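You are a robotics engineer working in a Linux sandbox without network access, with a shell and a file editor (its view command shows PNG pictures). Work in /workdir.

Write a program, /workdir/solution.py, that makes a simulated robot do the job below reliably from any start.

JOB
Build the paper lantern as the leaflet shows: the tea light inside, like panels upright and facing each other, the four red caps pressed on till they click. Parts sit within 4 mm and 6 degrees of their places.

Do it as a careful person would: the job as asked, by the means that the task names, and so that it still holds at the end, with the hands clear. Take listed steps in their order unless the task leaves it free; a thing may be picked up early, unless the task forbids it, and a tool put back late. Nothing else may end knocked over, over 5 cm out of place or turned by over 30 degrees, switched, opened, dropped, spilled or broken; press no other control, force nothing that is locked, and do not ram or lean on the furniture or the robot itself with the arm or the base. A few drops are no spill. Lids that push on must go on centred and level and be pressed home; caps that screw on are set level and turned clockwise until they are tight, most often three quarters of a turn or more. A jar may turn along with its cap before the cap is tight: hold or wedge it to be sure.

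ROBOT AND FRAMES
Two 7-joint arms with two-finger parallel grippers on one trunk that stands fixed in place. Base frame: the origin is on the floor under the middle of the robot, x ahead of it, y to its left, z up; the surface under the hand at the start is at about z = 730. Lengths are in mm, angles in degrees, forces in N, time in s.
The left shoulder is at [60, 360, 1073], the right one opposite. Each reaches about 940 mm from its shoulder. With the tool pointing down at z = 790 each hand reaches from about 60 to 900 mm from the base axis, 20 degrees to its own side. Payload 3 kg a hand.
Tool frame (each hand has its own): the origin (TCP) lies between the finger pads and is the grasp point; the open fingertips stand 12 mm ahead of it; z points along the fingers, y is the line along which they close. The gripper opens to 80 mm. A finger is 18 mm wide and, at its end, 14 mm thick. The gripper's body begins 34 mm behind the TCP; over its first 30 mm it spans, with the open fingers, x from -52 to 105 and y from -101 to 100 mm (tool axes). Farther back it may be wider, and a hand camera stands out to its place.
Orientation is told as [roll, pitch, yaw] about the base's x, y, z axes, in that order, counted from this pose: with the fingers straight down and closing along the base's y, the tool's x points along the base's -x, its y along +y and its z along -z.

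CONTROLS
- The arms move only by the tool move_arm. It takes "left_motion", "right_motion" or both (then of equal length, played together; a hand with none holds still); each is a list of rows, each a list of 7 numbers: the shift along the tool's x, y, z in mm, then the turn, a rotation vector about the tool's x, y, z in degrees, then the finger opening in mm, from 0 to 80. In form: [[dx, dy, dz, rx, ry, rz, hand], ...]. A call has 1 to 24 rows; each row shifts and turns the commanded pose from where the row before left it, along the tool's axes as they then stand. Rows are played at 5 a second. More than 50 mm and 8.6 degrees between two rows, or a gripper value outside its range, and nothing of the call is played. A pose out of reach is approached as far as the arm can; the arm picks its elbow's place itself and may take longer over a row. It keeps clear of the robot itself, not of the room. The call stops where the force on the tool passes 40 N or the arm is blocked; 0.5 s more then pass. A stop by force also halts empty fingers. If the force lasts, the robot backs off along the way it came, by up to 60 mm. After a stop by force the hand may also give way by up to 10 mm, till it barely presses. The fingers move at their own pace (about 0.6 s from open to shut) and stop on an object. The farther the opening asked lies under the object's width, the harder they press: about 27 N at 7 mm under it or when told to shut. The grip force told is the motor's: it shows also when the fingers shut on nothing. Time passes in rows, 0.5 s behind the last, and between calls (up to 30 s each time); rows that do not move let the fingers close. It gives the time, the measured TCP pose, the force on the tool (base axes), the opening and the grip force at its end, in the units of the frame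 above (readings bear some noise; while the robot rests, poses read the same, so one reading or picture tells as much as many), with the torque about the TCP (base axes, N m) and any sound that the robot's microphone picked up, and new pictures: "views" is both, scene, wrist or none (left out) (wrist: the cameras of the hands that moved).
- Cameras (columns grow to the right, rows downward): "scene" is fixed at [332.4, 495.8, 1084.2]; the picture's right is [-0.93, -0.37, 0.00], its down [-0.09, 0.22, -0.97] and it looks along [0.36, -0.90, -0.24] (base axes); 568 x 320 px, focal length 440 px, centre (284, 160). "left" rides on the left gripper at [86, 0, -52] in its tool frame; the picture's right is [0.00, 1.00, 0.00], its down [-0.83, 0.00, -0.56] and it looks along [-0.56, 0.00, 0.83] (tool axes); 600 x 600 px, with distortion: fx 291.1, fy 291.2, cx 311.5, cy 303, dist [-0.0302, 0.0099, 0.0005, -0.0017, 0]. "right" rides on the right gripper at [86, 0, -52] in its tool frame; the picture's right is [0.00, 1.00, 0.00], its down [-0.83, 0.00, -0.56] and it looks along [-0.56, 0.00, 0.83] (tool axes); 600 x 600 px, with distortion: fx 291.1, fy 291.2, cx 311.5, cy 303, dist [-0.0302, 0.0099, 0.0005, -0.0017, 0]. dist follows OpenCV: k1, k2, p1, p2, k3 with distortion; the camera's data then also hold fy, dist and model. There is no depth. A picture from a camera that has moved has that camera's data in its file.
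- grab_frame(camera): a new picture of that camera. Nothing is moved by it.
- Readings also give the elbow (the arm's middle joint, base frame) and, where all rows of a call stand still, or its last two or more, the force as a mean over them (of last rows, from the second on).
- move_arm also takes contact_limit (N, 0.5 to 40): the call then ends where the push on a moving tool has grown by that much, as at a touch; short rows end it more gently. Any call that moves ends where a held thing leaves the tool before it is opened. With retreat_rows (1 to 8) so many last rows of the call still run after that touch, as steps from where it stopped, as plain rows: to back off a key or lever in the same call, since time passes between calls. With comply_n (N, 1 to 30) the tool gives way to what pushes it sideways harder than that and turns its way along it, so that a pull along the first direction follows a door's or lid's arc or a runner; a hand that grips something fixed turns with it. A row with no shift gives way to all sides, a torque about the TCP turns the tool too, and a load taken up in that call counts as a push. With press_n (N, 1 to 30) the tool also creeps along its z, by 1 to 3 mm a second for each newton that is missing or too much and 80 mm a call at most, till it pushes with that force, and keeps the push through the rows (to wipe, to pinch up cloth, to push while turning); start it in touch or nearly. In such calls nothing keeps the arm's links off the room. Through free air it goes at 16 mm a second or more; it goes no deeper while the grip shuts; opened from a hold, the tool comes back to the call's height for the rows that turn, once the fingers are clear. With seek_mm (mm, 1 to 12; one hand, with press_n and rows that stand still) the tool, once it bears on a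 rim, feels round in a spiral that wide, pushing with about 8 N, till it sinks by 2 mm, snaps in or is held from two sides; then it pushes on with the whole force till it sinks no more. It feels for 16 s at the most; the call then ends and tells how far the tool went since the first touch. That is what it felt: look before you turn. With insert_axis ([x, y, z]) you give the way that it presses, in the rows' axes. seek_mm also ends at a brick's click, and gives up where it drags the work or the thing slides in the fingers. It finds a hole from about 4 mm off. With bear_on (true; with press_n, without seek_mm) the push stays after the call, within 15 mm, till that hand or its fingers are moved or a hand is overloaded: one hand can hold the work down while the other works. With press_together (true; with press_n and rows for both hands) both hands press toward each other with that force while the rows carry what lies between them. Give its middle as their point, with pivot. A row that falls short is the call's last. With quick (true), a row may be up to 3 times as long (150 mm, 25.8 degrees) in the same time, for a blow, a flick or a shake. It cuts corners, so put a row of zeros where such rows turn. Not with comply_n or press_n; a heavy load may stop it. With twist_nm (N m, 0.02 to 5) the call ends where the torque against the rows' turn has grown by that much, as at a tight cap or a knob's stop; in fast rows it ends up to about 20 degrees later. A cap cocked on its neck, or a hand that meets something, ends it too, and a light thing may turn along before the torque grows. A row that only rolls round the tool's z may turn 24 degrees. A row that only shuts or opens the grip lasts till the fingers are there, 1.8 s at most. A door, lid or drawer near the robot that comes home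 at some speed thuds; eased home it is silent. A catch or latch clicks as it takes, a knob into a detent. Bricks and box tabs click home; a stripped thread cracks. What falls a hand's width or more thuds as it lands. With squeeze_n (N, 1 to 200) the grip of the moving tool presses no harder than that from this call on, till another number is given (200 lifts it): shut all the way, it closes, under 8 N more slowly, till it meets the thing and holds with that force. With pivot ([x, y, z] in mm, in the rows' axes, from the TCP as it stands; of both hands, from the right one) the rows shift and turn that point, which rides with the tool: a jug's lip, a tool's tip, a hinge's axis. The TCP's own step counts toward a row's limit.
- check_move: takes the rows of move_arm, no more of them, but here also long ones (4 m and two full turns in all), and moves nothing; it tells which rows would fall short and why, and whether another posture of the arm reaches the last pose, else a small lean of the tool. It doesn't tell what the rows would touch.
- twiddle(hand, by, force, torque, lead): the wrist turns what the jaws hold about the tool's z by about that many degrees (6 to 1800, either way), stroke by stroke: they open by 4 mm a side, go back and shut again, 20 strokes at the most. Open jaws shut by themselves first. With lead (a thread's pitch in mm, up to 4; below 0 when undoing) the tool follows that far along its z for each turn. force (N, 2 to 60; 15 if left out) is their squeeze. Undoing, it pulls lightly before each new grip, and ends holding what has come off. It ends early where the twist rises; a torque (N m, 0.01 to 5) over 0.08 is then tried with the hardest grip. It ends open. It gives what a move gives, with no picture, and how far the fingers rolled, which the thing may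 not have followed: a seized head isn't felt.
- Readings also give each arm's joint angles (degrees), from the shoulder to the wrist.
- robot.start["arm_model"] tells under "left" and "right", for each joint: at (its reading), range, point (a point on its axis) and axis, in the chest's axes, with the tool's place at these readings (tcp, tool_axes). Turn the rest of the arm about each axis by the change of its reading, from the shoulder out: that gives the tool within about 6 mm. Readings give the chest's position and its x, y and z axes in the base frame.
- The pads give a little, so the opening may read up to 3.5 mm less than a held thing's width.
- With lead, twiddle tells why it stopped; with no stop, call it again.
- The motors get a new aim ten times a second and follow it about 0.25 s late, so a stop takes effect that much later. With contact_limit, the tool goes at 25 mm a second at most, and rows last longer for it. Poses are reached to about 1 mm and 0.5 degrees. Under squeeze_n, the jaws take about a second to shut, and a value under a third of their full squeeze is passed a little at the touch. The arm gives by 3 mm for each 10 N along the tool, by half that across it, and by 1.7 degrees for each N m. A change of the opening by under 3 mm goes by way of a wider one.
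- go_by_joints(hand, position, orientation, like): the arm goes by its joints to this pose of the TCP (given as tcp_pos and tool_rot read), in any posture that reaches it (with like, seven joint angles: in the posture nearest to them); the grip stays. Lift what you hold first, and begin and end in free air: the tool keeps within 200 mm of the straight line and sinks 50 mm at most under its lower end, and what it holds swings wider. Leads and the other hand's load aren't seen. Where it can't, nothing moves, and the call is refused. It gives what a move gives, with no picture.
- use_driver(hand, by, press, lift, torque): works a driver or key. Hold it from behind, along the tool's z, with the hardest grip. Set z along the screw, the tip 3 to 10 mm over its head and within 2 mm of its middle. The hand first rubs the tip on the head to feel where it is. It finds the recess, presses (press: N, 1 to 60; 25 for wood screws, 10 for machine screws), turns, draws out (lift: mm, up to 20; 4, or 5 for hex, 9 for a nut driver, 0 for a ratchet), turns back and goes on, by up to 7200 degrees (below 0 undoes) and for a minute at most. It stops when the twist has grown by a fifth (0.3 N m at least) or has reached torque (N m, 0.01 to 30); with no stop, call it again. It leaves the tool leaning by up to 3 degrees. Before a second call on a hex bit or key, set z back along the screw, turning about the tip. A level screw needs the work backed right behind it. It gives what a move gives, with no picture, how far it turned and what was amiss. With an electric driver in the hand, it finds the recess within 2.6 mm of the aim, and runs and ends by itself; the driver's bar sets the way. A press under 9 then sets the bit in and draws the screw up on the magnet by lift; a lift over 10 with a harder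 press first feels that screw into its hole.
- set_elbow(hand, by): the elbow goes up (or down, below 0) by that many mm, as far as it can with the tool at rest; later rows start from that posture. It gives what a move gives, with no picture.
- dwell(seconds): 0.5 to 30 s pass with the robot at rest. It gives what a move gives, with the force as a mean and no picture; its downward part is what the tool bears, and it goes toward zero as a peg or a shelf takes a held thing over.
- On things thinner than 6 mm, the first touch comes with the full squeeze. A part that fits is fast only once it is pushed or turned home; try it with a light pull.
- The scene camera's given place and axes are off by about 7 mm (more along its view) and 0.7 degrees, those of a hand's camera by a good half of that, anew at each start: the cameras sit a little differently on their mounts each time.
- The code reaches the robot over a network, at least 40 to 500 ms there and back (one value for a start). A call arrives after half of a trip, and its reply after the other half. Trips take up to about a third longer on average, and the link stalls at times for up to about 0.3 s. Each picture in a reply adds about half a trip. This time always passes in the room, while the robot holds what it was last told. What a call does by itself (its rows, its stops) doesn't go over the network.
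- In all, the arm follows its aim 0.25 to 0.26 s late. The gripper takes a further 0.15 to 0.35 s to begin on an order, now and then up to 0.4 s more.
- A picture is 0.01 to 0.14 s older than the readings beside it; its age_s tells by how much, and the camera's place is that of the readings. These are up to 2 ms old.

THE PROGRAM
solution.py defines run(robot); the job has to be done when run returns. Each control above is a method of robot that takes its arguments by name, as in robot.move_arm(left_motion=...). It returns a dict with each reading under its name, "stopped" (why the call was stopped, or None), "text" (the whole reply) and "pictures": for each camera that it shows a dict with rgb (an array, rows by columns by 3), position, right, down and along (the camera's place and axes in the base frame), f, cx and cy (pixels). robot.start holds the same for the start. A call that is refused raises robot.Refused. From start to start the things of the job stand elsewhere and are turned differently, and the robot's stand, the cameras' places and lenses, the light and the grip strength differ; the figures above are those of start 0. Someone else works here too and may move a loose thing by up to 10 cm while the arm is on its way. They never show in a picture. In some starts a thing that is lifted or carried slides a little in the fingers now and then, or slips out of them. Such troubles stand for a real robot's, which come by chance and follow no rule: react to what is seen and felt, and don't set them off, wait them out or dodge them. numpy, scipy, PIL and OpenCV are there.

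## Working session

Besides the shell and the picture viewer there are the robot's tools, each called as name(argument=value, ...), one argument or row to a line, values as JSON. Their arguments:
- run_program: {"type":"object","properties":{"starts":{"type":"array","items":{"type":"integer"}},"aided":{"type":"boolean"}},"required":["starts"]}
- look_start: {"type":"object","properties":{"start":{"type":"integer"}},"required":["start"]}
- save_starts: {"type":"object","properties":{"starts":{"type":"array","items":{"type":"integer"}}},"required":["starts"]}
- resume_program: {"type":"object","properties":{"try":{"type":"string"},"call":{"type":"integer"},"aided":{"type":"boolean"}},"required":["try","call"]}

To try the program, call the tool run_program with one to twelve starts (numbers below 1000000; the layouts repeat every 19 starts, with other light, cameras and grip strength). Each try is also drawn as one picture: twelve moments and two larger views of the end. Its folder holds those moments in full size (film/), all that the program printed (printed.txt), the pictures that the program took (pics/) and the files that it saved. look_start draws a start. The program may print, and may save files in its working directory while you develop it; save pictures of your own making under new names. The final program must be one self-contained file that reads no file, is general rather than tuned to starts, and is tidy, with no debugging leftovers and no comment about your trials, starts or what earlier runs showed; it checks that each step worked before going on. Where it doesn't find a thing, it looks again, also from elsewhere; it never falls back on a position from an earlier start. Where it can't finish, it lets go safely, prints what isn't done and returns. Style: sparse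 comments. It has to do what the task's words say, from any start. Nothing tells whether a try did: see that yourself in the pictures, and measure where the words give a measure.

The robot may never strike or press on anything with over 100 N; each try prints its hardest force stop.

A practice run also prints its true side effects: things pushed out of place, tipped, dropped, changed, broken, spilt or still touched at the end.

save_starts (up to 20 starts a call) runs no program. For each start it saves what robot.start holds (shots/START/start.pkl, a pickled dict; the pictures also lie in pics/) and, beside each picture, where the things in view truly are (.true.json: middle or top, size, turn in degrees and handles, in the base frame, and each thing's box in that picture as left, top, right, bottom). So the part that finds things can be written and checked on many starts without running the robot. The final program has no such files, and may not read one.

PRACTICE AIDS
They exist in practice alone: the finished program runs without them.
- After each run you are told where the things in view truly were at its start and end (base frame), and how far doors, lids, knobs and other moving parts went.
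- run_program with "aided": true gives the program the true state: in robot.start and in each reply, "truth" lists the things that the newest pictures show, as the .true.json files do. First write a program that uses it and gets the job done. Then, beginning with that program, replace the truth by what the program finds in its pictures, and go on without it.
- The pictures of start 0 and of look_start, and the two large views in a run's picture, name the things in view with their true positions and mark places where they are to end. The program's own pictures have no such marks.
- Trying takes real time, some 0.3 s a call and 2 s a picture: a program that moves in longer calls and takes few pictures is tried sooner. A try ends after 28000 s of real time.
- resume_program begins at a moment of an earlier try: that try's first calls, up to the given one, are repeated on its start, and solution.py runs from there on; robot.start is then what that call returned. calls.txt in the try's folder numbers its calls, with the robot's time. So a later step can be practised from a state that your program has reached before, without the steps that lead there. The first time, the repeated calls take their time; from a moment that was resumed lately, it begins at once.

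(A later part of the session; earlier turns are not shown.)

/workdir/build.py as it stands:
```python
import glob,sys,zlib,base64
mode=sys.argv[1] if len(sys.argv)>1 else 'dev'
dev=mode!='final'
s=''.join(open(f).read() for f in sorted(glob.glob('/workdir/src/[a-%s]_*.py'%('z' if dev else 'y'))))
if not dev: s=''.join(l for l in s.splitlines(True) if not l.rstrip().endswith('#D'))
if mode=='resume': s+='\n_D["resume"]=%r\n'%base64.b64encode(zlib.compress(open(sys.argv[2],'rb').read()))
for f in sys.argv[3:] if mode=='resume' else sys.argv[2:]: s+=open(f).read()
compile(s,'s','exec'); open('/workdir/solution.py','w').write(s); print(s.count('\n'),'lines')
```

```bash
cd /workdir && cat src/g_hand.py src/i_build.py
```

```text
# ---------------------------------------------------------------- handling

class Handler(Workshop):
    """Takes one part from where it is to a seat."""

    def plan(self, part, seats, limit=120.0):
        """The cheapest way to move the part to one of the seats that the arm also confirms."""
        solids = self.solids(part)
        barred = collections.defaultdict(list)
        for _ in range(5):
            best = None
            for bound in sorted({min(limit, 30), limit}):
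                for (arm, extra), seat in itertools.product(((self.right, 0), (self.left, 10)), seats):
                    plan = plan_move(arm, part, seat, solids, (best.cost if best else bound) - extra, barred[arm, seat])
                    best = plan._replace(cost=plan.cost + extra) if plan else best
                if best:
                    break
            if best is None:
                return None
            take, leave = best.take.tool, best.leave.tool
            self.ready(best.arm)
            if best.arm.can([raised(take, 25), take, raised(leave, best.seat.entry + 14), leave]):
                return best
            note("cannot", best.arm.side, best.arm.split(take), best.arm.split(leave))  #D
            barred[best.arm, best.seat].append(best.grip)
        return None

    def confirm(self, arm, part, search):
        if not self.refit(part, [self.look(arm)], search):
            part.lost = True
            raise Trouble(f"the {part.name} is not where it was")

    def confirm_base(self, views):
        quality, shown = agreement(self.base.shape, self.base.pose, self.among(views, self.base))
        note("base seen", quality, shown)  #D
        if shown >= 25 and quality < 0.3:
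            self.base.lost = True
            raise Trouble("the base is not where it was")

    def pick(self, plan):
        """Takes the part, looking twice on the way in."""
        arm, part, take = plan.arm, plan.part, plan.take
        note("PICK", part.name, arm.side, plan.cost, arm.split(take.tool), take.opening, arm.split(plan.leave.tool))  #D
        planned, edge_on = part.middle, part.kind == "panel"
        grip = inv(part.pose) @ take.tool @ at(0, -arm.midway, 0)
        clear = part.top - take.tool[2, 3] + 18
        if edge_on and self.face(arm, part):
            self.confirm(arm, part, 12)
        if not self.travel(arm, arm.over(part.pose @ grip, clear + 35, backed), max(take.opening, 44)):
            raise Trouble(f"no way leads to the {part.name}")
        if not edge_on:
            self.confirm(arm, part, 12)
        if norm(part.middle - planned) > (8 if edge_on else 4):
            raise Trouble(f"the {part.name} has shifted")
        arm.opening = float(take.opening)
        arm.go(arm.over(part.pose @ grip, clear + 3, backed), pace=20.0)
        if not edge_on:
            self.confirm(arm, part, 4)
        goal = part.pose @ grip
        arm.align(arm.over(goal, clear, backed), within=0.9)
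        if arm.go(backed(goal, 2.5), pace=5.0, contact_limit=5):
            arm.rise(clear + 10)
            part.lost = True
            raise Trouble(f"the fingers met something beside the {part.name}")
        arm.align(goal, within=0.4)
        self.grasp(arm, part, GRIPS[part.kind][plan.grip][1])

    def grasp(self, arm, part, grip):
        """Shuts the fingers round the part and lifts it."""
        opening = arm.opening
        arm.set_fingers(0)
        note("gripped", arm.gap, arm.read("wrist_force"))  #D
        if not max(part.width - 4.5, 1.5) < arm.gap < part.width + 1.5:
            self.let_go(arm, part, opening)
            part.lost = True
            raise Trouble(f"the fingers missed the {part.name}")
        arm.load, arm.hold = part, at(0, arm.midway, 0) @ inv(grip)
        part.seat, part.clicked = None, False
        self.listen()
        if arm.rise(25, 8.0):
            raise Trouble(f"the {part.name} did not come free")

    def measure_hold(self, arm, watched):
        """Fits the held part to fresh pictures, as it may have slid in the fingers. The other hand may watch too."""
        part, helper, views = arm.load, self.other(arm), []
        if watched and self.face(helper, part, ranges=(240, 300, 360)):
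            views.append(self.look(helper))
        views.append(self.look(arm))
        self.park(helper)
        if not self.base.lost:
            self.confirm_base(views)
        views = [view.within(arm.pose) for view in self.among(views, part)]
        sag = ry(math.degrees(math.atan2(-arm.pose[2, 0], -arm.pose[2, 2])))
        spread, good = (4, 1, 4, 0.7, 4, 0.7), 0.8
        if part.kind == "cap":
            # One camera can hardly tell how far off a cap is, and things slide downward.
            spread, good = (2 if watched else 0.25, 1, 3, 0, 2, 0), 0.62
        hold, quality = locate(part.shape, arm.hold, views, sag, {1: span(2.5, 0.25), 2: np.arange(5.0)}, spread, 4)
        first = quality  #D
        for turn in (0, 16):
            if quality < good:
                grid = {0: span(10, 1), 2: np.arange(-8.0, 25), 4: span(turn, 1)}
                other, better = locate(part.shape, arm.hold, views, sag, grid, spread, 8)
                if better > quality + 0.06:
                    hold, quality = other, better
        note("hold", part.name, six(hold @ inv(arm.hold)), first, quality, arm.gap)  #D
        show(part, hold, views)  #D
        if quality >= SURE:
            arm.hold, part.pose = hold, arm.pose @ hold
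        if quality >= 0.7 and part.kind != "frame":
            arm.midway = -inv(hold)[1, 3]

    def sink(self, arm, seat, entry, seek):
        """Lets the held part down with a light push, and tells whether it got to the bottom."""
        def height():
            return arm.load.pose[2, 3] - seat[2, 3]

        for _ in range(8):
            before = height()
            if 20 < before < entry - 5:
                arm.go(raised(arm.pose, 5 - before), pace=5.0, contact_limit=8, comply_n=3)
            arm.press(5, 10)
            note("sunk", six(inv(seat) @ arm.load.pose), arm.read("wrist_force"))  #D
            if arm.read("wrist_force")[2] < 2.5 and before - height() > 1.5 and height() > -3:
                continue
            if height() < 3:
                return True
            if before - height() > 1.5:
                continue
            if not seek or height() < entry - 6:
                return False
            seek = False
            arm.press(8, 10, seek_mm=4)
            note("sought", six(inv(seat) @ arm.load.pose), arm.read("wrist_force"))  #D
        return False

    def put(self, arm, seat, pose, opening):
        """Carries the held part over the seat, lines it up, lets it in and lets go. `pose` is the seat's, turned to suit."""
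        part = arm.load
        between_pins = part.kind == "panel" and seat.final
        over = seat.entry + (PIN + 8 if between_pins else 14)
        if not self.travel(arm, arm.over(pose @ inv(arm.hold), over)):
            raise Trouble(f"no way leads to the place for the {part.name}")
        foot = (0, 0, -TENON if part.kind == "post" else 0)
        for attempt in range(6):
            self.measure_hold(arm, part.kind == "panel" or attempt > 0)
            goal, tip = pose @ inv(arm.hold), carry(arm.hold, foot)
            if between_pins:
                arm.align(arm.over(goal, over - 3), tip, 0.8)
                arm.go(raised(goal, seat.entry + 3), pace=5.0, contact_limit=3)
            arm.align(raised(goal, seat.entry + 3), tip, 0.3 if seat.entry else 1.0)
            note("aligned", six(inv(pose) @ part.pose), arm.read("wrist_force"))  #D
            if self.sink(arm, pose, seat.entry, attempt in (2, 4)):
                break
            arm.rise(over - (part.pose[2, 3] - pose[2, 3]), 8.0)
        else:
            self.base.lost = seat.final
            raise Trouble(f"the {part.name} did not go in")
        if part.kind == "cap" and seat.final:
            self.click(arm, part, (8, 11, 14))
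        self.let_go(arm, part, opening)
        self.listen(part if seat.final else None)
        self.check(arm, part, seat, pose)

    def click(self, arm, cap, forces):
        """Presses harder and harder till the cap is heard to snap, then eases off."""
        for force in forces:
            self.listen(cap)
            if not cap.clicked:
                arm.press(force, 6)
                note("cap", force, arm.pose[2, 3] - self.base.pose[2, 3], arm.read("wrist_force"))  #D
        arm.press(2, 5)
        self.listen(cap)

    def listen(self, cap=None):
        """A snap is the cap at hand going home. A pop may be any cap coming loose."""
        for sound in self.state["sounds"]:
            if sound == "snap" and cap:
                cap.clicked = True
            elif sound == "pop":
                for other in self.caps:
                    other.clicked = False
        self.state["sounds"] = []

    def let_go(self, arm, part, opening):
        arm.load = None
        arm.set_fingers(opening)
        arm.rise(max(part.top - arm.pose[2, 3], 0) + 40, 12.0)

    def check(self, arm, part, seat, pose):
        """Looks whether the part sits on its seat, from a second place if the first look doesn't show it."""
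        part.pose = pose
        if part.kind == "panel":
            self.face(arm, part)
        views = [self.look(arm)]
        seen = self.refit(part, views, 4, (2, 2, 2, 2, 2, 2))
        if not seen or any(np.greater(part.miss(seat.pose), (2.5, 3.5))):
            part.pose = pose
            if self.face(arm, part, unlike=views):
                views.append(self.look(arm))
            seen = self.refit(part, views, 6, (3, 3, 3, 3, 3, 3))
        note("LEFT", part.name, six(inv(pose) @ part.pose), seen)  #D
        if not seen:
            part.lost = True
            raise Trouble(f"the {part.name} is not where it was put")
        if seat.final and any(np.greater(part.miss(seat.pose), (3.5, 5))):
            raise Trouble(f"the {part.name} does not sit right")
        part.seat = seat if seat.final else None

    def carry_out(self, plan):
        self.pick(plan)
        self.put(plan.arm, plan.seat, plan.leave.part, plan.leave.opening)

    def rests(self, part, tips=(0,), avoiding=()):
        """Free places outside the lantern where the part rests safely, tipped by one of these angles. Best first."""
        others = [solid for other in self.parts if other is not part and other.pose is not None for solid in other.solids()]
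        seats = []
        for tip in tips:
            lowest = carry(ry(tip), part.shape.corners)[:, 2].min()
            tipped = at(-carry(ry(tip), part.shape.middle)[0], 0, -lowest) @ ry(tip) if tip else np.eye(4)
            if part.kind in RACKS and (part.kind == "panel" or not tip):
                slots, entry = RACKS[part.kind]
                places = [self.board @ slot @ tipped for slot in slots]
                seats += [Seat(T, entry, False) for T in places if clearance(part.posed(T).solids(), others) > 3]
            else:
                solids = [*self.solids(part)[2:], *avoiding]
                places = [self.board @ at(x, y, -BASE_HEIGHT) @ rz(90) @ tipped
                          for x in (-170, -145) for y in range(-200, 101, 20)]
                places.sort(key=lambda T: 0.02 * norm(T[:3, 3] - part.middle) - clearance(part.posed(T).solids(), solids, 60))
                seats += [Seat(T, 0, False) for T in places[:2]]
        return seats

    def set_aside(self, arm):
        """Puts the held part down in a safe place."""
        part = arm.load
        self.park(self.other(arm))
        solids, grip = self.solids(part), inv(arm.hold)
        for seat in self.rests(part, (0, 90, -90, 180)[:dict(frame=1, panel=4).get(part.kind, 3)]):
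            leave = roomiest(arm, stances(arm, part, seat.pose, grip, seat.entry + 14), part.width, solids, 200)
            if leave and arm.load:
                try:
                    return self.put(arm, seat, leave.part, leave.opening)
                except Trouble as trouble:
                    print(trouble)
        if arm.load:
            depth = carry(part.pose, part.shape.corners)[:, 2].min() - self.floor(part.middle[None])[0]
            arm.go(raised(arm.pose, -depth), pace=5.0, contact_limit=4)
            self.let_go(arm, part, part.width + 13)
            part.lost = True


# ---------------------------------------------------------------- the leaflet's steps

class Builder(Rescuer):
    def steps(self):
        return {"the tea light": [self.light], "the posts": self.posts,
                "the blossom panels": [p for p in self.panels if "blossom" in p.name],
                "the wave panels": [p for p in self.panels if "wave" in p.name],
                "the top frame": [self.frame], "the caps": self.caps}

    def pins(self):
        """Where the four pins leave the posts: as seen once a post stands, else as drawn."""
        B, out = self.base.pose, []
        for sx, sy in CORNERS:
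            drawn = carry(B, (sx * PITCH, sy * PITCH, POST_BODY))
            seen = [carry(post.pose, (0, 0, POST_BODY)) for post in self.posts if post.seat]
            out.append(np.r_[next((p for p in seen if norm(p - drawn) < 8), drawn)[:2], drawn[2]])
        return np.array(out)

    def seats_for(self, part):
        B, pins = self.base.pose, self.pins()
        if part.kind == "light":
            return [Seat(B, 7)]
        if part.kind == "post":
            return [Seat(B @ at(sx * PITCH, sy * PITCH), TENON) for sx, sy in CORNERS]
        if part.kind == "panel":
            pairs = ((0, 1), (2, 3)) if "blossom" in part.name else ((0, 2), (1, 3))
            return [Seat(at(*(pins[i] + pins[j]) / 2 - POST_BODY * UP) @ rz(heading(pins[j] - pins[i])), POST_BODY)
                    for i, j in pairs]
        if part.kind == "frame":
            return [Seat(at(*pins.mean(0)) @ rz(heading(B[:3, 0])), PIN)]
        return [Seat(at(*pin + FRAME_THICK * UP), PIN - FRAME_THICK) for pin in pins]

    def free_seats(self, part):
        taken = [other.seat.pose[:3, 3] for other in self.parts if other.seat and other.kind == part.kind]
        return [seat for seat in self.seats_for(part) if all(norm(seat.pose[:3, 3] - t) > 20 for t in taken)]

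    def hemmed_in(self):
        """The loose caps that the hand could hardly get at once the lantern stands."""
        lantern = [box((-62, 62), (-62, 62), (0, POST_BODY)),
                   box((-FRAME_HALF, FRAME_HALF), (-FRAME_HALF, FRAME_HALF), (POST_BODY, POST_BODY + FRAME_THICK))]
        later = [*self.posts, *self.panels, self.frame, self.light]
        out = []
        for cap in self.caps:
            if cap.seat is None and not cap.lost:
                solids = self.solids(cap, *later) + moved(self.base.pose, lantern)
                if not any(plan_move(self.right, cap, seat, solids, 45) for seat in self.seats_for(cap)[::3]):
                    out.append(cap)
        return out

    def next_plan(self, loose):
        """The next move for a step with these parts still loose."""
        seats = self.free_seats(loose[0])
        loose = sorted(loose, key=lambda part: -norm(part.middle - self.right.shoulder))
        for part in loose:
            if part.fallen and len(seats) > 1:
                seats.remove(min(seats, key=lambda seat: norm(seat.pose[:3, 3] - part.middle)))
        if loose[0].kind in ("light", "post"):
            for cap in self.hemmed_in():
                plan = self.plan(cap, self.rests(cap), 100)
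                if plan:
                    return plan
                loose.sort(key=lambda part: norm(part.middle - cap.middle))
                seats = [max(seats, key=lambda seat: norm(seat.pose[:3, 3] - cap.middle))]
        for limit, part in itertools.product((45, 120), loose):
            plan = self.plan(part, seats, limit)
            if plan:
                return plan
            if limit == 45 and part is loose[-1]:
                plan = self.relay(loose, seats)
                if plan:
                    return plan
        return None

    def relay(self, loose, seats):
        """A move to a resting place from which the lantern is in easy reach."""
        for part in loose:
            solids = self.solids(part)
            rests = [rest for rest in self.rests(part) if norm(rest.pose[:3, 3] - part.pose[:3, 3]) > 20
                     and any(plan_move(self.right, part.posed(rest.pose), seat, solids, 30) for seat in seats)]
            plan = self.plan(part, rests)
            if plan:
                return plan
        return None

    def advance(self, loose):
        """Makes one move: finds what is lost, sets right what has fallen, else goes on with the step."""
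        for part in self.parts:
            if part.lost:
                self.find(part)
        for part in self.parts:
            holes = self.free_seats(part) if part in loose and part.kind == "post" else []
            if part.seat is None and part.fallen and self.set_right(part, holes):
                return
        plan = self.next_plan(loose)
        if plan:
            self.carry_out(plan)
        elif not any(self.clear_away(part, part.solids(), 60, self.parts) or self.shove(part) for part in loose):
            loose[0].lost = True
            raise Trouble(f"the {loose[0].name} cannot be gripped where it is")

    def do_step(self, parts):
        troubles = collections.Counter()
        for _ in range(6 * len(parts) + 30):
            loose = [part for part in parts if part.seat is None]
            if not loose:
                return
            try:
                self.advance(loose)
            except Trouble as trouble:
                print(trouble)
                note("TROUBLE", trouble)  #D
                troubles[str(trouble)] += 1
                self.free_hands()
                if troubles[str(trouble)] > 5:
                    raise
            checkpoint(self, "")  #D
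        raise Trouble("the step took too many moves")

    def free_hands(self):
        for arm in (self.right, self.left):
            if arm.load:
                self.set_aside(arm)

    def press_home(self, cap):
        """Presses a cap that sits on its pin from above, with shut fingers."""
        arm, solids = self.right, self.solids(cap)
        options = [s for tilt in TILTS[:9] for s in stances(arm, cap, cap.pose, at(0, 0, 34) @ down(0, tilt), 30)]
        stance = roomiest(arm, sorted(options, key=lambda s: s.cost), 0, solids, 200)
        if stance and self.travel(arm, raised(stance.tool, 25), 0):
            arm.go(stance.tool, pace=5.0, contact_limit=3)
            self.click(arm, cap, (5, 9, 13))
            arm.rise(30)

    def build(self):
        for parts in self.steps().values():
            self.do_step(parts)
        for cap in 2 * self.caps:
            if not cap.clicked:
                self.press_home(cap)

    def undone(self):
        if not hasattr(self, "caps"):
            return ["everything"]
        left = [name for name, parts in self.steps().items() if not parts or any(p.seat is None for p in parts)]
        return left or ["the click of a cap"] * any(not cap.clicked for cap in self.caps)

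    def stand_down(self):
        for action in (self.free_hands, lambda: self.park(self.left), lambda: self.park(self.right)):
            try:
                action()
            except Trouble as trouble:
                print(trouble)


def run(robot):
    job = Builder(robot)
    try:
        job.survey()
        checkpoint(job, "surveyed")  #D
        job.build()
    except Trouble as trouble:
        print("Giving up:", trouble)
    finally:
        job.stand_down()
        undone = job.undone()
        print("Not done: " + ", ".join(undone) if undone else "The lantern is built.")
```

```bash
cd /workdir && cat src/h_fallen.py src/z_dev.py
```

```text
# ---------------------------------------------------------------- parts that have fallen

PRY_GAP = 50.0
Shove = collections.namedtuple("Shove", "arm opening start touch motions grounded")
Hold = collections.namedtuple("Hold", "arm opening tool")


def arc(middle, course, turn, length):
    """Level rigid motions that carry the point along an arc, in steps of 10 mm."""
    count, start = round(length / 10), at(*middle) @ rz(course)
    half = rz(turn / count / 2)
    return [start @ np.linalg.matrix_power(half @ at(10) @ half, i + 1) @ inv(start) for i in range(count)]


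def fingerholds(part):
    """Openings and tool poses that set the fingertips on the wood of a part that lies flat, so that they can turn it."""
    axes, half = part.pose[:3, :3], np.abs(corners(part.shape.solids[:1]) - part.shape.middle).max(0)
    up = np.abs(axes[2]).argmax()
    if part.turns == ROUND or half[up] > 10 or abs(axes[2, up]) < 0.85:
        return
    normal = axes[:, up] * np.sign(axes[2, up])
    for tilt, (across, along), side in itertools.product(
            (0, 15, -15, 30, -30, 45, -45), itertools.permutations(np.delete(range(3), up)), (1, -1)):
        face = at(*part.middle + half[up] * normal)
        face[:3, :3] = np.c_[side * axes[:, across], np.cross(normal, side * axes[:, across]), normal]
        x, y = half[across] - 7, half[along] - 7
        spots = [(min(80, 2 * y - 10), k * x, 0) for k in (0, 1, -1, 0.5, -0.5)[:3 + 2 * (x > 20)] if y > 20]
        for opening, *spot in spots + [(0, i * x, j * y) for i, j in CORNERS]:
            yield opening, face @ at(*spot) @ down(0, tilt) @ at(9 * np.sign(tilt), 0, -12)


def pried(corner, length, angle, squeeze=0.0):
    """The middle of the free edge of a panel that is swung up by that angle, its foot in the corner."""
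    return carry(corner @ ry(angle), (squeeze - length, 0, 2)) - 2 * math.sin(math.radians(angle)) * 2 * corner[:3, 0]


def prying(corner, tip, angle, side):
    """The tool pose that has the inner edge of one fingertip at `tip`, rolled to suit the panel's angle."""
    roll = max(4.6 - 0.6 * angle, -35)
    return at(*tip) @ down(heading(side * corner[:3, 0]) - 90) @ rx(-side * roll) @ at(0, side * PRY_GAP / 2, -12)


class Rescuer(Handler):
    """Gets fallen parts back on their feet. A flat panel is slid off the board and pried up against its edge."""

    def set_right(self, part, seats):
        """Makes one move toward standing the part up, and tells whether there was one to make."""
        rests, solids = self.rests(part) + seats, self.solids(part)
        plan = self.plan(part, rests, ANY_COST)
        if plan is None and part.kind != "frame":
            halfway = [seat for seat in self.rests(part, (90, -90)) if max(part.miss(seat.pose)) > 20
                       and any(plan_move(self.right, part.posed(seat.pose), rest, solids, ANY_COST) for rest in rests)]
            plan = self.plan(part, halfway, ANY_COST)
        if plan:
            self.carry_out(plan)
        return bool(plan) or part.kind == "panel" and self.pry(part) or self.drag(part) or self.shove(part, 0)

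    def corner_for(self, panel):
        """The nearest place where the board's edge meets the table with room to pry. Its x points at the board."""
        options = []
        for edge, first, last in BOARD_EDGES:
            edge = self.board @ edge
            x, y, z = carry(inv(edge), panel.middle)
            for lane in (np.clip(y, first, last), *range(first, last, 20)):
                options.append((math.hypot(x + 60, y - lane) + 500 * (x > 0 and z < BOARD_THICK), edge @ at(0, lane)))
        places = [corner for _, corner in sorted(options, key=lambda option: option[0])]
        return next((corner for corner in places if all(
            any(self.pry_paths(panel, corner @ at(0, off), PANEL_HEIGHT)) for off in (-12, 12))), places[0])

    def pry_paths(self, panel, corner, length):
        """The arms and finger sides with room to pry the panel up in that corner, each with its path."""
        solids = self.solids(panel)[2:]
        swept = [box((-150, 0), (-60, 60), (0, 4), corner), box((0, 20), (-60, 60), (12, 110), corner)]
        for arm, side in itertools.product((self.right, self.left), (-1, 1)):
            path = [prying(corner, pried(corner, length, angle), angle, side) for angle in (0, 30, 60, 94)]
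            if (clearance(swept, solids) > 3 and all(map(arm.reaches, path))
                    and all(arm.room(T, solids, PRY_GAP) > 6 for T in path)):
                yield arm, side, path

    def pry(self, panel):
        """Stands up a panel that lies against the board's edge, and racks it."""
        corner = self.corner_for(panel)
        x, y, z = carry(inv(corner) @ panel.pose, panel.shape.corners).T
        if np.abs(np.sort(x)[4:]).max() > 4.5 or z.max() > 8:
            return False
        length = min((PANEL_HEIGHT, 2 * PANEL_HALF), key=lambda size: abs(size - np.ptp(x)))
        corner, ahead = corner @ at(0, y.mean()), corner[:3, 0]
        for arm, side, path in self.pry_paths(panel, corner, length):
            self.ready(arm)
            start = at(*(np.sort(x)[:4].mean() + length - 3) * ahead - 0.7 * UP) @ path[0]
            if arm.can([raised(start, 30), start, *path]) and self.travel(arm, raised(start, 25), PRY_GAP):
                note("PRY", arm.side, side, y.mean(), length)  #D
                panel.lost = True
                if arm.touch_down(start) is None or not self.swing_up(arm, corner, length, side):
                    arm.go(at(*-8 * ahead + 2 * UP) @ arm.pose, raised(arm.pose, 40), pace=8.0)
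                    raise Trouble(f"the {panel.name} could not be pried up")
                lying = at(*panel.middle - corner[:3, 3]) @ corner
                panel.pose = corner @ at(-3, 0, length / 2) @ ry(90) @ inv(lying) @ panel.pose
                self.grasp(arm, panel, inv(panel.pose) @ corner @ at(-3, 0, length - 9) @ down(-90 * side))
                panel.lost = False
                self.set_aside(arm)
                return True
        return False

    def swing_up(self, arm, corner, length, side):
        """The arm's own give keeps the panel wedged, so the rows count from where the tool was told to be."""
        told = arm.pose

        def tip():
            return carry(inv(corner) @ arm.pose, (0, -side * PRY_GAP / 2, 12))

        def follow(path, pace, **options):
            nonlocal told
            rows, told = arm.rows(path, pace, pause=0, start=told), path[-1]
            stopped = arm.play(rows, **options)
            note("pry", tip(), arm.read("wrist_force"))  #D
            return not stopped and norm(arm.read("wrist_force")) > 4

        def at_angle(angle, squeeze=6.0):
            return prying(corner, pried(corner, length, angle, squeeze), angle, side)

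        corner = raised(corner, tip()[2] - 2)
        if not follow([raised(at_angle(0, 5), 0.2)], 1.2, contact_limit=25):
            return False
        corner = corner @ at(tip()[0] + length)
        for angles in np.split(np.arange(0, 95, 2), (7, 16, 26, 36, 43)):
            if not follow([at_angle(angle) for angle in angles], 20.0):
                return False
        follow([at_angle(94, -2.5), at_angle(88, -2.5), corner @ at(-3, 0, length - 9) @ down(-90 * side)], 3.0)
        return True

    def aim(self, part):
        """Where the part is to be slid: a panel to where it can be pried up, all else to open ground.
        Also gives the turn that squares a panel, and whether only its last push to the edge is left."""
        if part.kind == "frame":
            return self.board @ at(-160, -130), 0, False
        if part.kind != "panel":
            return at(*self.rests(part, (90,))[0].pose[:3, 3]), 0, False
        target = self.corner_for(part) @ at(-PANEL_HEIGHT / 2 - 12)
        askew = wrap(heading(target[:3, 0]) - heading(part.pose[:3, 2]), 90) * (abs(part.pose[2, 1]) > 0.85)
        x, y, _ = carry(inv(target), part.middle)
        return target, askew, part.top < target[2, 3] + 8 and abs(askew) < 8 and abs(y) < 10 and x < 30

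    def tried(self, place, angle):
        return any(norm(place - before) < 6 and abs(wrap(angle - course)) < 20 for before, course in self.shoved)

    def in_the_way(self, solids, margin):
        return [part for part in self.parts[1:] if part.seat is None and clearance(part.solids(), solids, margin) < margin]

    def clear_away(self, part, solids, margin, others):
        """Moves one of the other parts that is near these solids well away from them, and tells whether it did."""
        for other in self.in_the_way(solids, margin):
            if other is not part and other in others:
                wanted = clearance(other.solids(), solids, margin) + 25
                rests = [rest for rest in self.rests(other, avoiding=solids)
                         if clearance(other.posed(rest.pose).solids(), solids, 100) > wanted]
                plan = self.plan(other, rests)
                if plan:
                    self.carry_out(plan)
                    return True
        return False

    def way_out(self, part, target, askew, holds):
        """Searches for level motions round all obstacles to the target, or to where the part can be gripped.
        Gives each hold with the motions that it can follow."""
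        caps = [cap for cap in self.caps if cap.seat is None]
        solids, body = self.solids(part, *caps), part.solids()
        groups = ((solids[:1], 1), (solids[2:], 7), ([solid for cap in caps for solid in cap.solids()[::2]], 5))
        needed = [min(clearance(body, things, enough), 2) - 0.7 for things, enough in groups[:2]] + [-99]
        pinches = [s.tool for _, grip in GRIPS[part.kind] for s in stances(self.right, part, part.pose, grip, 25)
                   if tool_lean(s.tool) < 14 and self.right.room(s.tool, solids[:2], part.width + 13, enough=1) > 0.8]
        upright = [Hold(self.right, opening, T) for opening, T in itertools.islice(fingerholds(part), 0, 36, 2)]

        def left_to_go(x, y, turn):
            return norm((target[:3, 3] - part.middle)[:2] - (x, y)) + 1.7 * abs(askew - turn) * (part.kind == "panel")

        def fits(hold, M):
            T = M @ hold.tool
            return hold.arm.reaches(T, 0) and hold.arm.room(raised(T, 2), solids, hold.opening, enough=2) > 1.5

        def grippable(M):
            return any(all(self.right.room(raised(M @ T, h), solids[2:], part.width + 13, enough=7) > 6 for h in (0, 50, 100))
                       for T in pinches[::1 + len(pinches) // 12])

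        queue, seen, order = [(0, 0, 0, (0, 0, 0), [], holds[0])], set(), itertools.count(1)
        while queue and len(seen) < 4000:
            _, _, cost, node, way, before = heapq.heappop(queue)
            if node in seen:
                continue
            seen.add(node)
            M = at(*part.middle + (*node[:2], 0)) @ rz(node[2]) @ at(*-part.middle)
            gaps = [clearance(moved(M, body), things, enough) for things, enough in groups]
            choice = [before, *holds] + upright * (len(way) > 2)
            hold = np.greater(gaps, needed).all() and next((h for h in choice if fits(h, M)), None)
            if not hold:
                continue
            way, cost = way + [M], cost + 2 * (7 - gaps[1]) + 12 * (gaps[2] < 5) + 30 * (hold is not before)
            if left_to_go(*node) < 12 or len(way) > 1 and gaps[1] > 2 and grippable(M):
                note("way", len(seen), len(way), len(holds), len(pinches))  #D
                legs = [(hold, list(itertools.takewhile(lambda M: fits(hold, M), way))) for hold in holds]
                return sorted((leg for leg in legs if len(leg[1]) > 1), key=lambda leg: -len(leg[1]))
            for x, y, turn in itertools.product((0, -10, 10), (0, -10, 10), (0, -6, 6)):
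                if x or y:
                    new, dearer = (node[0] + x, node[1] + y, node[2] + turn), cost + math.hypot(x, y) + 0.5 * abs(turn)
                    heapq.heappush(queue, (dearer + 2.5 * left_to_go(*new), next(order), dearer, new, way, hold))
        return []

    def drag(self, part):
        """Presses on a flat part and draws it a stretch along, and tells whether there was a way to."""
        solids, (target, askew, there) = self.solids(part), self.aim(part)
        holds = [Hold(arm, opening, T) for opening, T in fingerholds(part) for arm in (self.right, self.left)
                 if arm.reaches(T, 0) and not self.tried(T[:3, 3], heading(T[:3, 0]))
                 and all(arm.room(raised(T, h), solids, opening, enough=2) > 1.5 for h in (2, 20, 45, 70, 100))]
        if there or not holds:
            return False
        level = np.abs(part.pose[2, :3]).max() > 0.998
        for (arm, opening, T), motions in self.way_out(part, target, askew, holds[::1 + len(holds) // 30])[:4]:
            motions = motions[:21 if level else 9]
            path = [M @ T for M in motions[1:]]
            swept = [solid for M in motions for solid in moved(M, part.solids() + moved(T, finger_boxes(opening)))]
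            if self.clear_away(part, swept, 1, self.caps):
                return True
            self.ready(arm)
            if arm.can([raised(T, 25), T, *path[::-3][::-1]]) and self.travel(arm, raised(T, 25), opening):
                note("DRAG", part.name, arm.side, opening, arm.split(T), arm.split(path[-1]))  #D
                self.shoved.append((T[:3, 3], heading(T[:3, 0])))
                for other in self.in_the_way(swept, 1):
                    other.lost = True
                arm.go(raised(T, 3), pace=4.0, contact_limit=3)
                arm.press(5, 12)
                start = arm.pose
                arm.press(5, arm.rows(path, 4.0, 2.5, 0, T), contact_limit=8)
                note("dragged", six(inv(path[-1]) @ arm.pose), arm.read("wrist_force"))  #D
                part.pose = arm.pose @ inv(start) @ part.pose
                arm.go(arm.over(arm.pose, 40), pace=10.0)
                return True
        return False

    def slides(self, part, least):
        """Free courses and motions that bring the part nearer to its aim, or lose no more than -`least`."""
        target, askew, there = self.aim(part)
        ahead, near = heading(target[:3, 0]), carry(inv(target), part.middle)[0] < 125
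        flat = part.kind == "panel" and abs(part.pose[2, 1]) > 0.85

        def left_to_go(middle, turn):
            return norm((target[:3, 3] - middle)[:2]) + 2.5 * abs(askew - turn) * near

        if there:
            gap = PANEL_HEIGHT / 2 + 12 - carry(inv(target) @ part.pose, part.shape.corners)[:, 0].max()
            yield ahead, arc(part.middle, ahead, 0, gap + 14)
        courses = [(ahead + angle, 0) for angle in range(0, 360, 15)]
        courses += [(ahead - askew + angle, askew) for angle in range(0, 360, 90) if flat]
        options = []
        for (course, turn), length in itertools.product(courses, (20, 40, 60, 80, 110, 140)):
            motions = arc(part.middle, course, turn, length)
            gain = left_to_go(part.middle, 0) - left_to_go(carry(motions[-1], part.middle), turn)
            slant = abs(wrap(course - ahead + askew, 90)) * flat
            if length > 1.1 * abs(turn):
                options.append((gain - 0.1 * length - 0.4 * slant, course, motions))
        solids = self.solids(part)
        sunk = min(clearance(part.solids(), solids), 0) - 1
        for worth, course, motions in sorted(options, key=lambda option: -option[0]):
            if worth > least and all(clearance(moved(M, part.solids()), solids, 1) > sunk for M in motions):
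                yield course, motions

    def pusher(self, part, course, motions):
        """Ways to set the fingers behind the part and follow its motions with room to spare."""
        solids, body = self.solids(part), part.solids()
        back = rz(course + 180)[:3, 0]
        behind = part.middle + back * (((corners(body) - part.middle) @ back).max() + 12)
        floor = self.floor(np.array([behind, part.middle])).max()
        wide = dict(panel=52, frame=52, post=36, light=14, cap=4)[part.kind]
        hands = [(yaw, wide) for yaw in (0, 180)] + [(yaw, 0) for yaw in (0, 180, 90, -90)]
        heights = [h for h in (0, 7, 14, 22, 28, 40, 55, 70, 90, 110, 130) if floor + h < part.top - 2.5]
        for height, tilt, (yaw, opening) in itertools.product(heights, (0, -15, 15, -30, 30), hands):
            T = down(course + yaw, tilt)
            tips = corners(moved(T, finger_boxes(opening)[::3]))
            T = at(*part.middle[:2], floor + height - tips[:, 2].min()) @ T
            offsets = np.arange(part.shape.size + 30, 0, -1.5)
            meets = next((d for d in offsets if clearance(moved(at(*back * d + 2 * UP) @ T, finger_boxes(opening)), body, 1) < 0), None)
            if meets is None:
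                continue
            start, touch = (at(*back * d) @ T for d in (meets + 7, meets + 0.7))
            path = [raised(start, h) for h in (100, 70, 45, 20, 8, 2)]
            for arm in (self.right, self.left):
                if (all(map(arm.reaches, (path[0], start, motions[-1] @ touch)))
                        and all(arm.room(P, solids + body, opening, enough=2) > 1.5 for P in path)
                        and all(arm.room(raised(M @ touch, 2), solids, opening, enough=2) > 1.5 for M in motions)):
                    yield Shove(arm, opening, start, touch, motions, height == 0 and floor == self.floor(start[None, :3, 3])[0])

    def shove(self, part, least=-45):
        """Pushes the part a stretch with the fingers' sides, and tells whether there was a way to."""
        fresh = (slide for slide in self.slides(part, least) if not self.tried(part.middle, slide[0]))
        for course, motions in itertools.islice(fresh, 60):
            for way in itertools.islice(self.pusher(part, course, motions), 3):
                arm, path = way.arm, [M @ way.touch for M in motions]
                self.ready(arm)
                above = raised(way.start, 25)
                if arm.can([above, way.start, *path[::-3][::-1]]) and self.travel(arm, above, way.opening):
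                    note("SHOVE", part.name, arm.side, course, len(motions), way.opening, arm.split(way.start), way.grounded)  #D
                    self.shoved.append((part.middle, course))
                    self.push(part, way, path)
                    return True
        return False

    def push(self, part, way, path):
        arm = way.arm
        if way.grounded:
            lift = arm.touch_down(way.start)
        else:
            lift = None if arm.go(raised(way.start, 1), pace=4.0, contact_limit=3) else 0
        if lift is not None:
            path = [raised(T, lift + 1.6) for T in (way.start, way.touch, *path)]
            arm.play(arm.rows(path, 5.0, pause=0), contact_limit=4)
            change = arm.pose @ inv(path[1])
            note("pushed", lift, six(inv(path[-1]) @ arm.pose))  #D
            for other in self.in_the_way([solid for M in way.motions for solid in moved(M, part.solids())], 1):
                other.lost = True
            part.pose = change @ part.pose
            arm.go(change @ raised(way.start, lift + 3), pace=5.0)
        part.lost = True
        arm.go(arm.over(arm.pose, 40), pace=10.0, contact_limit=6)


# ---- practice hooks
import pickle as _pickle, traceback as _tb, time as _time, base64 as _b64, zlib as _zlib
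np.set_printoptions(precision=2, suppress=True, linewidth=220)
_D = dict(n=0, t=0, shows=[], log=None, replies=[], resume=None)


def six(T):
    return np.r_[T[:3, 3], turn_of(T)]


def _fmt(a):
    if isinstance(a, (float, np.floating)):
        return f"{a:.2f}"
    if isinstance(a, (list, tuple)):
        return "[" + " ".join(map(_fmt, a)) + "]"
    if isinstance(a, dict):
        return "{" + " ".join(f"{k}:{_fmt(v)}" for k, v in a.items()) + "}"
    if isinstance(a, np.ndarray) and a.ndim == 1:
        return "(" + " ".join(f"{v:.1f}" for v in a) + ")"
    return str(a)


def note(*a):
    if _D["log"] is None:
        _D["log"] = open("log.txt", "w")
    print(_D["n"], f"{_D['t']:.0f}s", *map(_fmt, a), file=_D["log"], flush=True)


def show(part, T, views):
    for view in views[-2:]:
        sh = part.shape
        uv = view.project(carry(T, sh.points[outline(sh, T, view)]))
        A = uv if len(uv) else np.array([[0, 0], [599, 599]])
        c, half, n = (A.min(0) + A.max(0)) / 2, (A.max(0) - A.min(0)).max() / 2 + 25, 400
        sc = n / (2 * half)
        M = np.array([[-sc, 0, n / 2 + sc * c[0]], [0, -sc, n / 2 + sc * c[1]]])
        im = cv2.warpAffine(view.rgb[:, :, ::-1].astype(np.uint8), M, (n, n), flags=cv2.INTER_CUBIC)
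        im = (255 * (im / 255.) ** .8).astype(np.uint8)
        for q in uv @ M[:, :2].T + M[:, 2]:
            cv2.circle(im, (int(q[0] * 16), int(q[1] * 16)), 12, (0, 255, 0), -1, cv2.LINE_AA, 4)
        _D["shows"].append(1)
        cv2.imwrite(f"fit_{_D['n']:04d}_{len(_D['shows']):03d}.jpg", im)


def checkpoint(job, name):
    def plain(o):
        d = {k: v for k, v in vars(o).items() if k not in ("robot", "state", "shape", "load")}
        if d.get("seat"):
            d["seat"] = vars(d["seat"])
        return d
    index = {id(p): i for i, p in enumerate(job.parts)}
    def ref(v):
        if isinstance(v, Part):
            return ("part", index[id(v)])
        if isinstance(v, list):
            return [ref(x) for x in v]
        return v
    data = dict(parts=[plain(p) for p in job.parts], right=plain(job.right), left=plain(job.left), n=_D["n"],
                state={k: v for k, v in job.state.items() if k != "pictures"},
                job={k: ref(v) for k, v in vars(job).items() if k not in ("state", "right", "left", "parts")})
    _pickle.dump(data, open(f"check_{_D['n']:04d}.pkl", "wb"))


def restore(data, robot):
    job = Builder.__new__(Builder)
    job.state = dict(data["state"])
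    job.parts = []
    for d in data["parts"]:
        p = Part(d["kind"], d["name"])
        vars(p).update(d)
        if d.get("seat"):
            p.seat = Seat.__new__(Seat)
            vars(p.seat).update(d["seat"])
        job.parts.append(p)
    def deref(v):
        if isinstance(v, tuple) and v and isinstance(v[0], str) and v[0] == "part":
            return job.parts[v[1]]
        return [deref(x) for x in v] if isinstance(v, list) else v
    vars(job).update({k: deref(v) for k, v in data["job"].items()})
    vars(job).setdefault("shoved", []); vars(job).setdefault("built_on", job.base.pose)
    for side in ("right", "left"):
        arm = Arm.__new__(Arm)
        vars(arm).update(data[side], robot=robot, state=job.state, load=None)
        setattr(job, side, arm)
    return job


class _Tap:
    def __init__(self, robot):
        self.r, self.start, self.Refused = robot, robot.start, robot.Refused
        self.f = open("replies.pkl", "wb")
        self.save("start", {}, robot.start)

    def save(self, name, kw, reply):
        slim = {k: v for k, v in reply.items() if k != "pictures"}
        slim["pictures"] = {c: {k: v for k, v in p.items() if k != "rgb"} for c, p in (reply.get("pictures") or {}).items()}
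        _pickle.dump((name, kw, slim), self.f)
        self.f.flush()

    def __getattr__(self, name):
        def call(**kw):
            _D["n"] += 1
            try:
                reply = getattr(self.r, name)(**kw)
            except self.Refused as e:
                note("  refused", name, e)
                self.save(name, kw, dict(refused=str(e)))
                raise
            self.save(name, kw, reply)
            _D["t"] = reply.get("t", _D["t"])
            text = reply.get("text", "")
            if name == "check_move":
                if "fall short:" in text:
                    note("  check:", text[:200])
            elif name != "grab_frame":
                extra = [l for l in text.split("\n") if not l.startswith(("t:", "left_", "right_", "chest", "stops so far", "left joints allow", "right joints allow"))]
                if extra:
                    note("  reply:", " | ".join(extra)[:260])
            return reply
        return call


_run = run


def run(robot):
    t0 = _time.process_time()
    try:
        if _D["resume"]:
            data = _pickle.loads(_zlib.decompress(_b64.b64decode(_D["resume"])))
            _D["n"] = data["n"]
            job = restore(data, _Tap(robot))
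            try:
                globals().get("experiment", Builder.build)(job)
            except Trouble as trouble:
                print("Not finished:", trouble)
            job.stand_down()
            print("undone", job.undone())
        else:
            _run(_Tap(robot))
    except Exception:
        note(_tb.format_exc())
        print(_tb.format_exc()[-600:])
    note("end; cpu", _time.process_time() - t0)
```

```bash
cd /workdir && cp -r src tmp/src_032 && ls runs | tail -20; for s in 33 39 36 31 42; do echo == $s; ls runs/029_start$s | grep check | tr '\n' ' '; echo; done; cat exp/drops.py; cat tmp/sum.py
```

```text
028_start33
028_start34
028_start35
028_start36
028_start37
028_start41
029_start28
029_start29
029_start30
029_start31
029_start33
029_start34
029_start35
029_start36
029_start38
029_start39
029_start40
029_start42
030_start42
031_start33
== 33
check_0045.pkl check_0070.pkl check_0084.pkl check_0126.pkl check_0144.pkl check_0162.pkl check_0180.pkl check_0198.pkl check_0238.pkl check_0260.pkl check_0287.pkl check_0297.pkl check_0307.pkl check_0317.pkl check_0327.pkl 
== 39
check_0045.pkl check_0070.pkl check_0096.pkl check_0121.pkl check_0148.pkl check_0162.pkl check_0218.pkl check_0253.pkl check_0271.pkl check_0312.pkl check_0376.pkl check_0386.pkl check_0395.pkl check_0404.pkl check_0413.pkl 
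== 36
check_0045.pkl check_0067.pkl check_0090.pkl check_0116.pkl check_0130.pkl check_0171.pkl check_0201.pkl check_0236.pkl check_0252.pkl check_0292.pkl check_0309.pkl check_0326.pkl check_0343.pkl check_0360.pkl check_0378.pkl check_0394.pkl check_0434.pkl check_0479.pkl check_0486.pkl check_0503.pkl check_0520.pkl check_0537.pkl check_0555.pkl check_0574.pkl check_0615.pkl check_0664.pkl check_0674.pkl check_0684.pkl check_0695.pkl check_0706.pkl 
== 31
check_0046.pkl check_0069.pkl check_0073.pkl check_0125.pkl check_0147.pkl check_0172.pkl check_0199.pkl check_0222.pkl check_0242.pkl check_0274.pkl check_0291.pkl check_0333.pkl check_0366.pkl check_0386.pkl check_0408.pkl check_0422.pkl check_0435.pkl check_0449.pkl check_0462.pkl check_0476.pkl 
== 42
check_0042.pkl check_0067.pkl check_0094.pkl check_0108.pkl check_0166.pkl check_0174.pkl check_0199.pkl check_0245.pkl check_0270.pkl check_0301.pkl check_0340.pkl check_0379.pkl check_0420.pkl check_0454.pkl check_0473.pkl check_0535.pkl check_0555.pkl check_0566.pkl check_0593.pkl check_0603.pkl check_0613.pkl check_0623.pkl check_0633.pkl 

_put, _travel, _rows = Handler.put, Workshop.travel, Arm.rows
_D.update(drop=None, dropped=[], rng=None)
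def put(self, arm, seat, pose, opening):
    part = arm.load
    if _D["rng"] is None:
        _D["rng"] = np.random.default_rng(int(abs(self.board[:3, 3]).sum() * 1000))
        kinds = dict(light=[self.light], post=self.posts, panel=self.panels, frame=[self.frame], cap=self.caps)
        chosen = _D["rng"].choice(list(kinds), 2, False, [0.14, 0.25, 0.3, 0.13, 0.18])
        _D["victims"] = [kinds[k][_D["rng"].integers(len(kinds[k]))] for k in chosen]
    if part in _D["victims"] and seat.final:
        _D["victims"].remove(part); _D["drop"] = _D["rng"].random()
    return _put(self, arm, seat, pose, opening)
_play = Arm.play
def play(self, rows, **options):
    if self.load and _D["drop"] is not None:
        k = max(1, int(_D["drop"] * len(rows))); _D["drop"] = None
        _play(self, rows[:k - 1]) if k > 1 else 0
        note("DROP", self.load.name, k, len(rows)); print("DROP", self.load.name, k, len(rows))
        wide = self.load.width + 8.0
        rows = [[0.0] * 6 + [wide]] * 2 + [r[:6] + [wide] for r in rows[k - 1:k + 1]] + rows[k + 1:] + self.still(4)
        rows = rows[:4] + self.still(4) + rows[4:]
    return _play(self, rows, **options)
Handler.put, Arm.play = put, play
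import sys,glob,re,numpy as np
for d in sorted(glob.glob('/workdir/runs/%s_*'%sys.argv[1]),key=lambda d:int(d.split('start')[1])):
    L=open(d+'/log.txt').read().splitlines(); out=[]; sounds=[]
    for l in L:
        w=l.split()
        if 'heard:' in l: sounds+=re.search(r'heard: ([a-z, ]*)',l).group(1).replace(',',' ').split()
        v=re.search(r'\(([-0-9. ]*)\)',l); v=np.array(v.group(1).split(),float) if v else None
        if 'TROUBLE' in l or 'sought' in l or 'Traceback' in l or 'Error' in l or 'stopped in' in l or 'out of reach' in l: out.append(l[:150])
        elif ' hold ' in l and (np.abs(v[[0,2]]).max()>2.5 or np.abs(v[3:]).max()>2.5 or float(w[-2])<.68): out.append(l)
        elif ' LEFT ' in l and (np.abs(v).max()>2.2): out.append(l)
    print('==',d.split('/')[-1],'picks',sum('gripped' in l for l in L),'aligns',sum('aligned' in l for l in L),' '.join(sounds),L[-1])
    for l in out[:int(sys.argv[2]) if len(sys.argv)>2 else 12]: print('    ',l)
```

```bash
cd /workdir && grep -n "TROUBLE\|SHOVE\|PRY\|drop" runs/029_start33/log.txt | head -20; python3 build.py resume runs/029_start33/check_0287.pkl
```

```text
45:84 118s TROUBLE the post slipped out of the fingers
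62:122 192s SHOVE post right 0.00 2 0 (614.3 -95.8 766.5 15.0 -0.0 90.0) False
66:140 234s SHOVE post right 0.00 2 0 (631.2 -95.9 766.5 15.0 -0.0 90.0) False
70:158 274s SHOVE post right 0.00 2 0 (650.6 -95.9 766.5 15.0 -0.0 90.0) False
74:176 314s SHOVE post right 165.00 2 0 (829.8 -118.8 759.5 -3.9 -14.5 -15.0) False
82:194 352s SHOVE post right 180.00 2 0 (815.9 -94.8 759.5 -0.0 -15.0 -0.0) False
123:287 514s TROUBLE the post cannot be gripped where it is
126:297 552s TROUBLE the post cannot be gripped where it is
129:307 590s TROUBLE the post cannot be gripped where it is
132:317 629s TROUBLE the post cannot be gripped where it is
135:327 671s TROUBLE the post cannot be gripped where it is
138:337 709s TROUBLE the post cannot be gripped where it is
2294 lines
```

resume_program(
  try="029_start33",
  call=287,
)

```text
start 33: the program ran to its end; ended at 1308 s after 525 calls; force stops 0; side effects: none; picture: runs/032_start33/film.png
truly, at the start (base frame, mm): battery tea light middle [411.0, -31.0, 748.0], turned -77.0 degrees; lantern post middle [597.0, -35.0, 813.0], turned -90.0 degrees; lantern post middle [649.0, -35.0, 813.0], turned -90.0 degrees; lantern post middle [701.0, -35.0, 813.0], turned -90.0 degrees; lantern post middle [753.0, -35.0, 813.0], turned -90.0 degrees; red blossom paper panel middle [581.0, 85.0, 793.0], turned -90.0 degrees; red blossom paper panel middle [697.0, 85.0, 793.0], turned -90.0 degrees; blue wave paper panel middle [639.0, 85.0, 793.0], turned -90.0 degrees; blue wave paper panel middle [755.0, 85.0, 793.0], turned -90.0 degrees; lantern top frame middle [675.0, -440.0, 755.0], turned -90.0 degrees; red lantern cap middle [715.0, -346.0, 748.0], turned 156.0 degrees; red lantern cap middle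 [519.0, -126.0, 748.0], turned -81.0 degrees; red lantern cap middle [552.0, -96.0, 748.0], turned 172.0 degrees; red lantern cap middle [590.0, -118.0, 748.0], turned 17.0 degrees; lantern base middle [705.0, -180.0, 755.0], turned -90.0 degrees; lantern board middle [772.0, -180.0, 744.0], turned -90.0 degrees
truly, at the end (base frame, mm): lantern post middle [757.0, -128.0, 819.0], turned -89.0 degrees; lantern post middle [652.0, -232.0, 819.0], turned -90.0 degrees; lantern post middle [757.0, -232.0, 819.0], turned -90.0 degrees; lantern post middle [653.0, -128.0, 819.0], turned -90.0 degrees; red blossom paper panel middle [757.0, -180.0, 819.0], turned -90.0 degrees; red blossom paper panel middle [653.0, -180.0, 819.0], turned -91.0 degrees; blue wave paper panel middle [704.0, -232.0, 819.0], turned 180.0 degrees; blue wave paper panel middle [705.0, -128.0, 819.0], turned 0.0 degrees; lantern top frame middle [705.0, -180.0, 879.0], turned 0.0 degrees; red lantern cap middle [652.0, -232.0, 893.0], turned 119.0 degrees; red lantern cap middle [756.0, -232.0, 893.0], turned -100.0 degrees; red lantern cap middle [653.0, -128.0, 893.0], turned 154.0 degrees; red lantern cap middle [757.0, -128.0, 893.0], turned -10.0 degrees
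the top frame slipped out of the fingers
undone []
```

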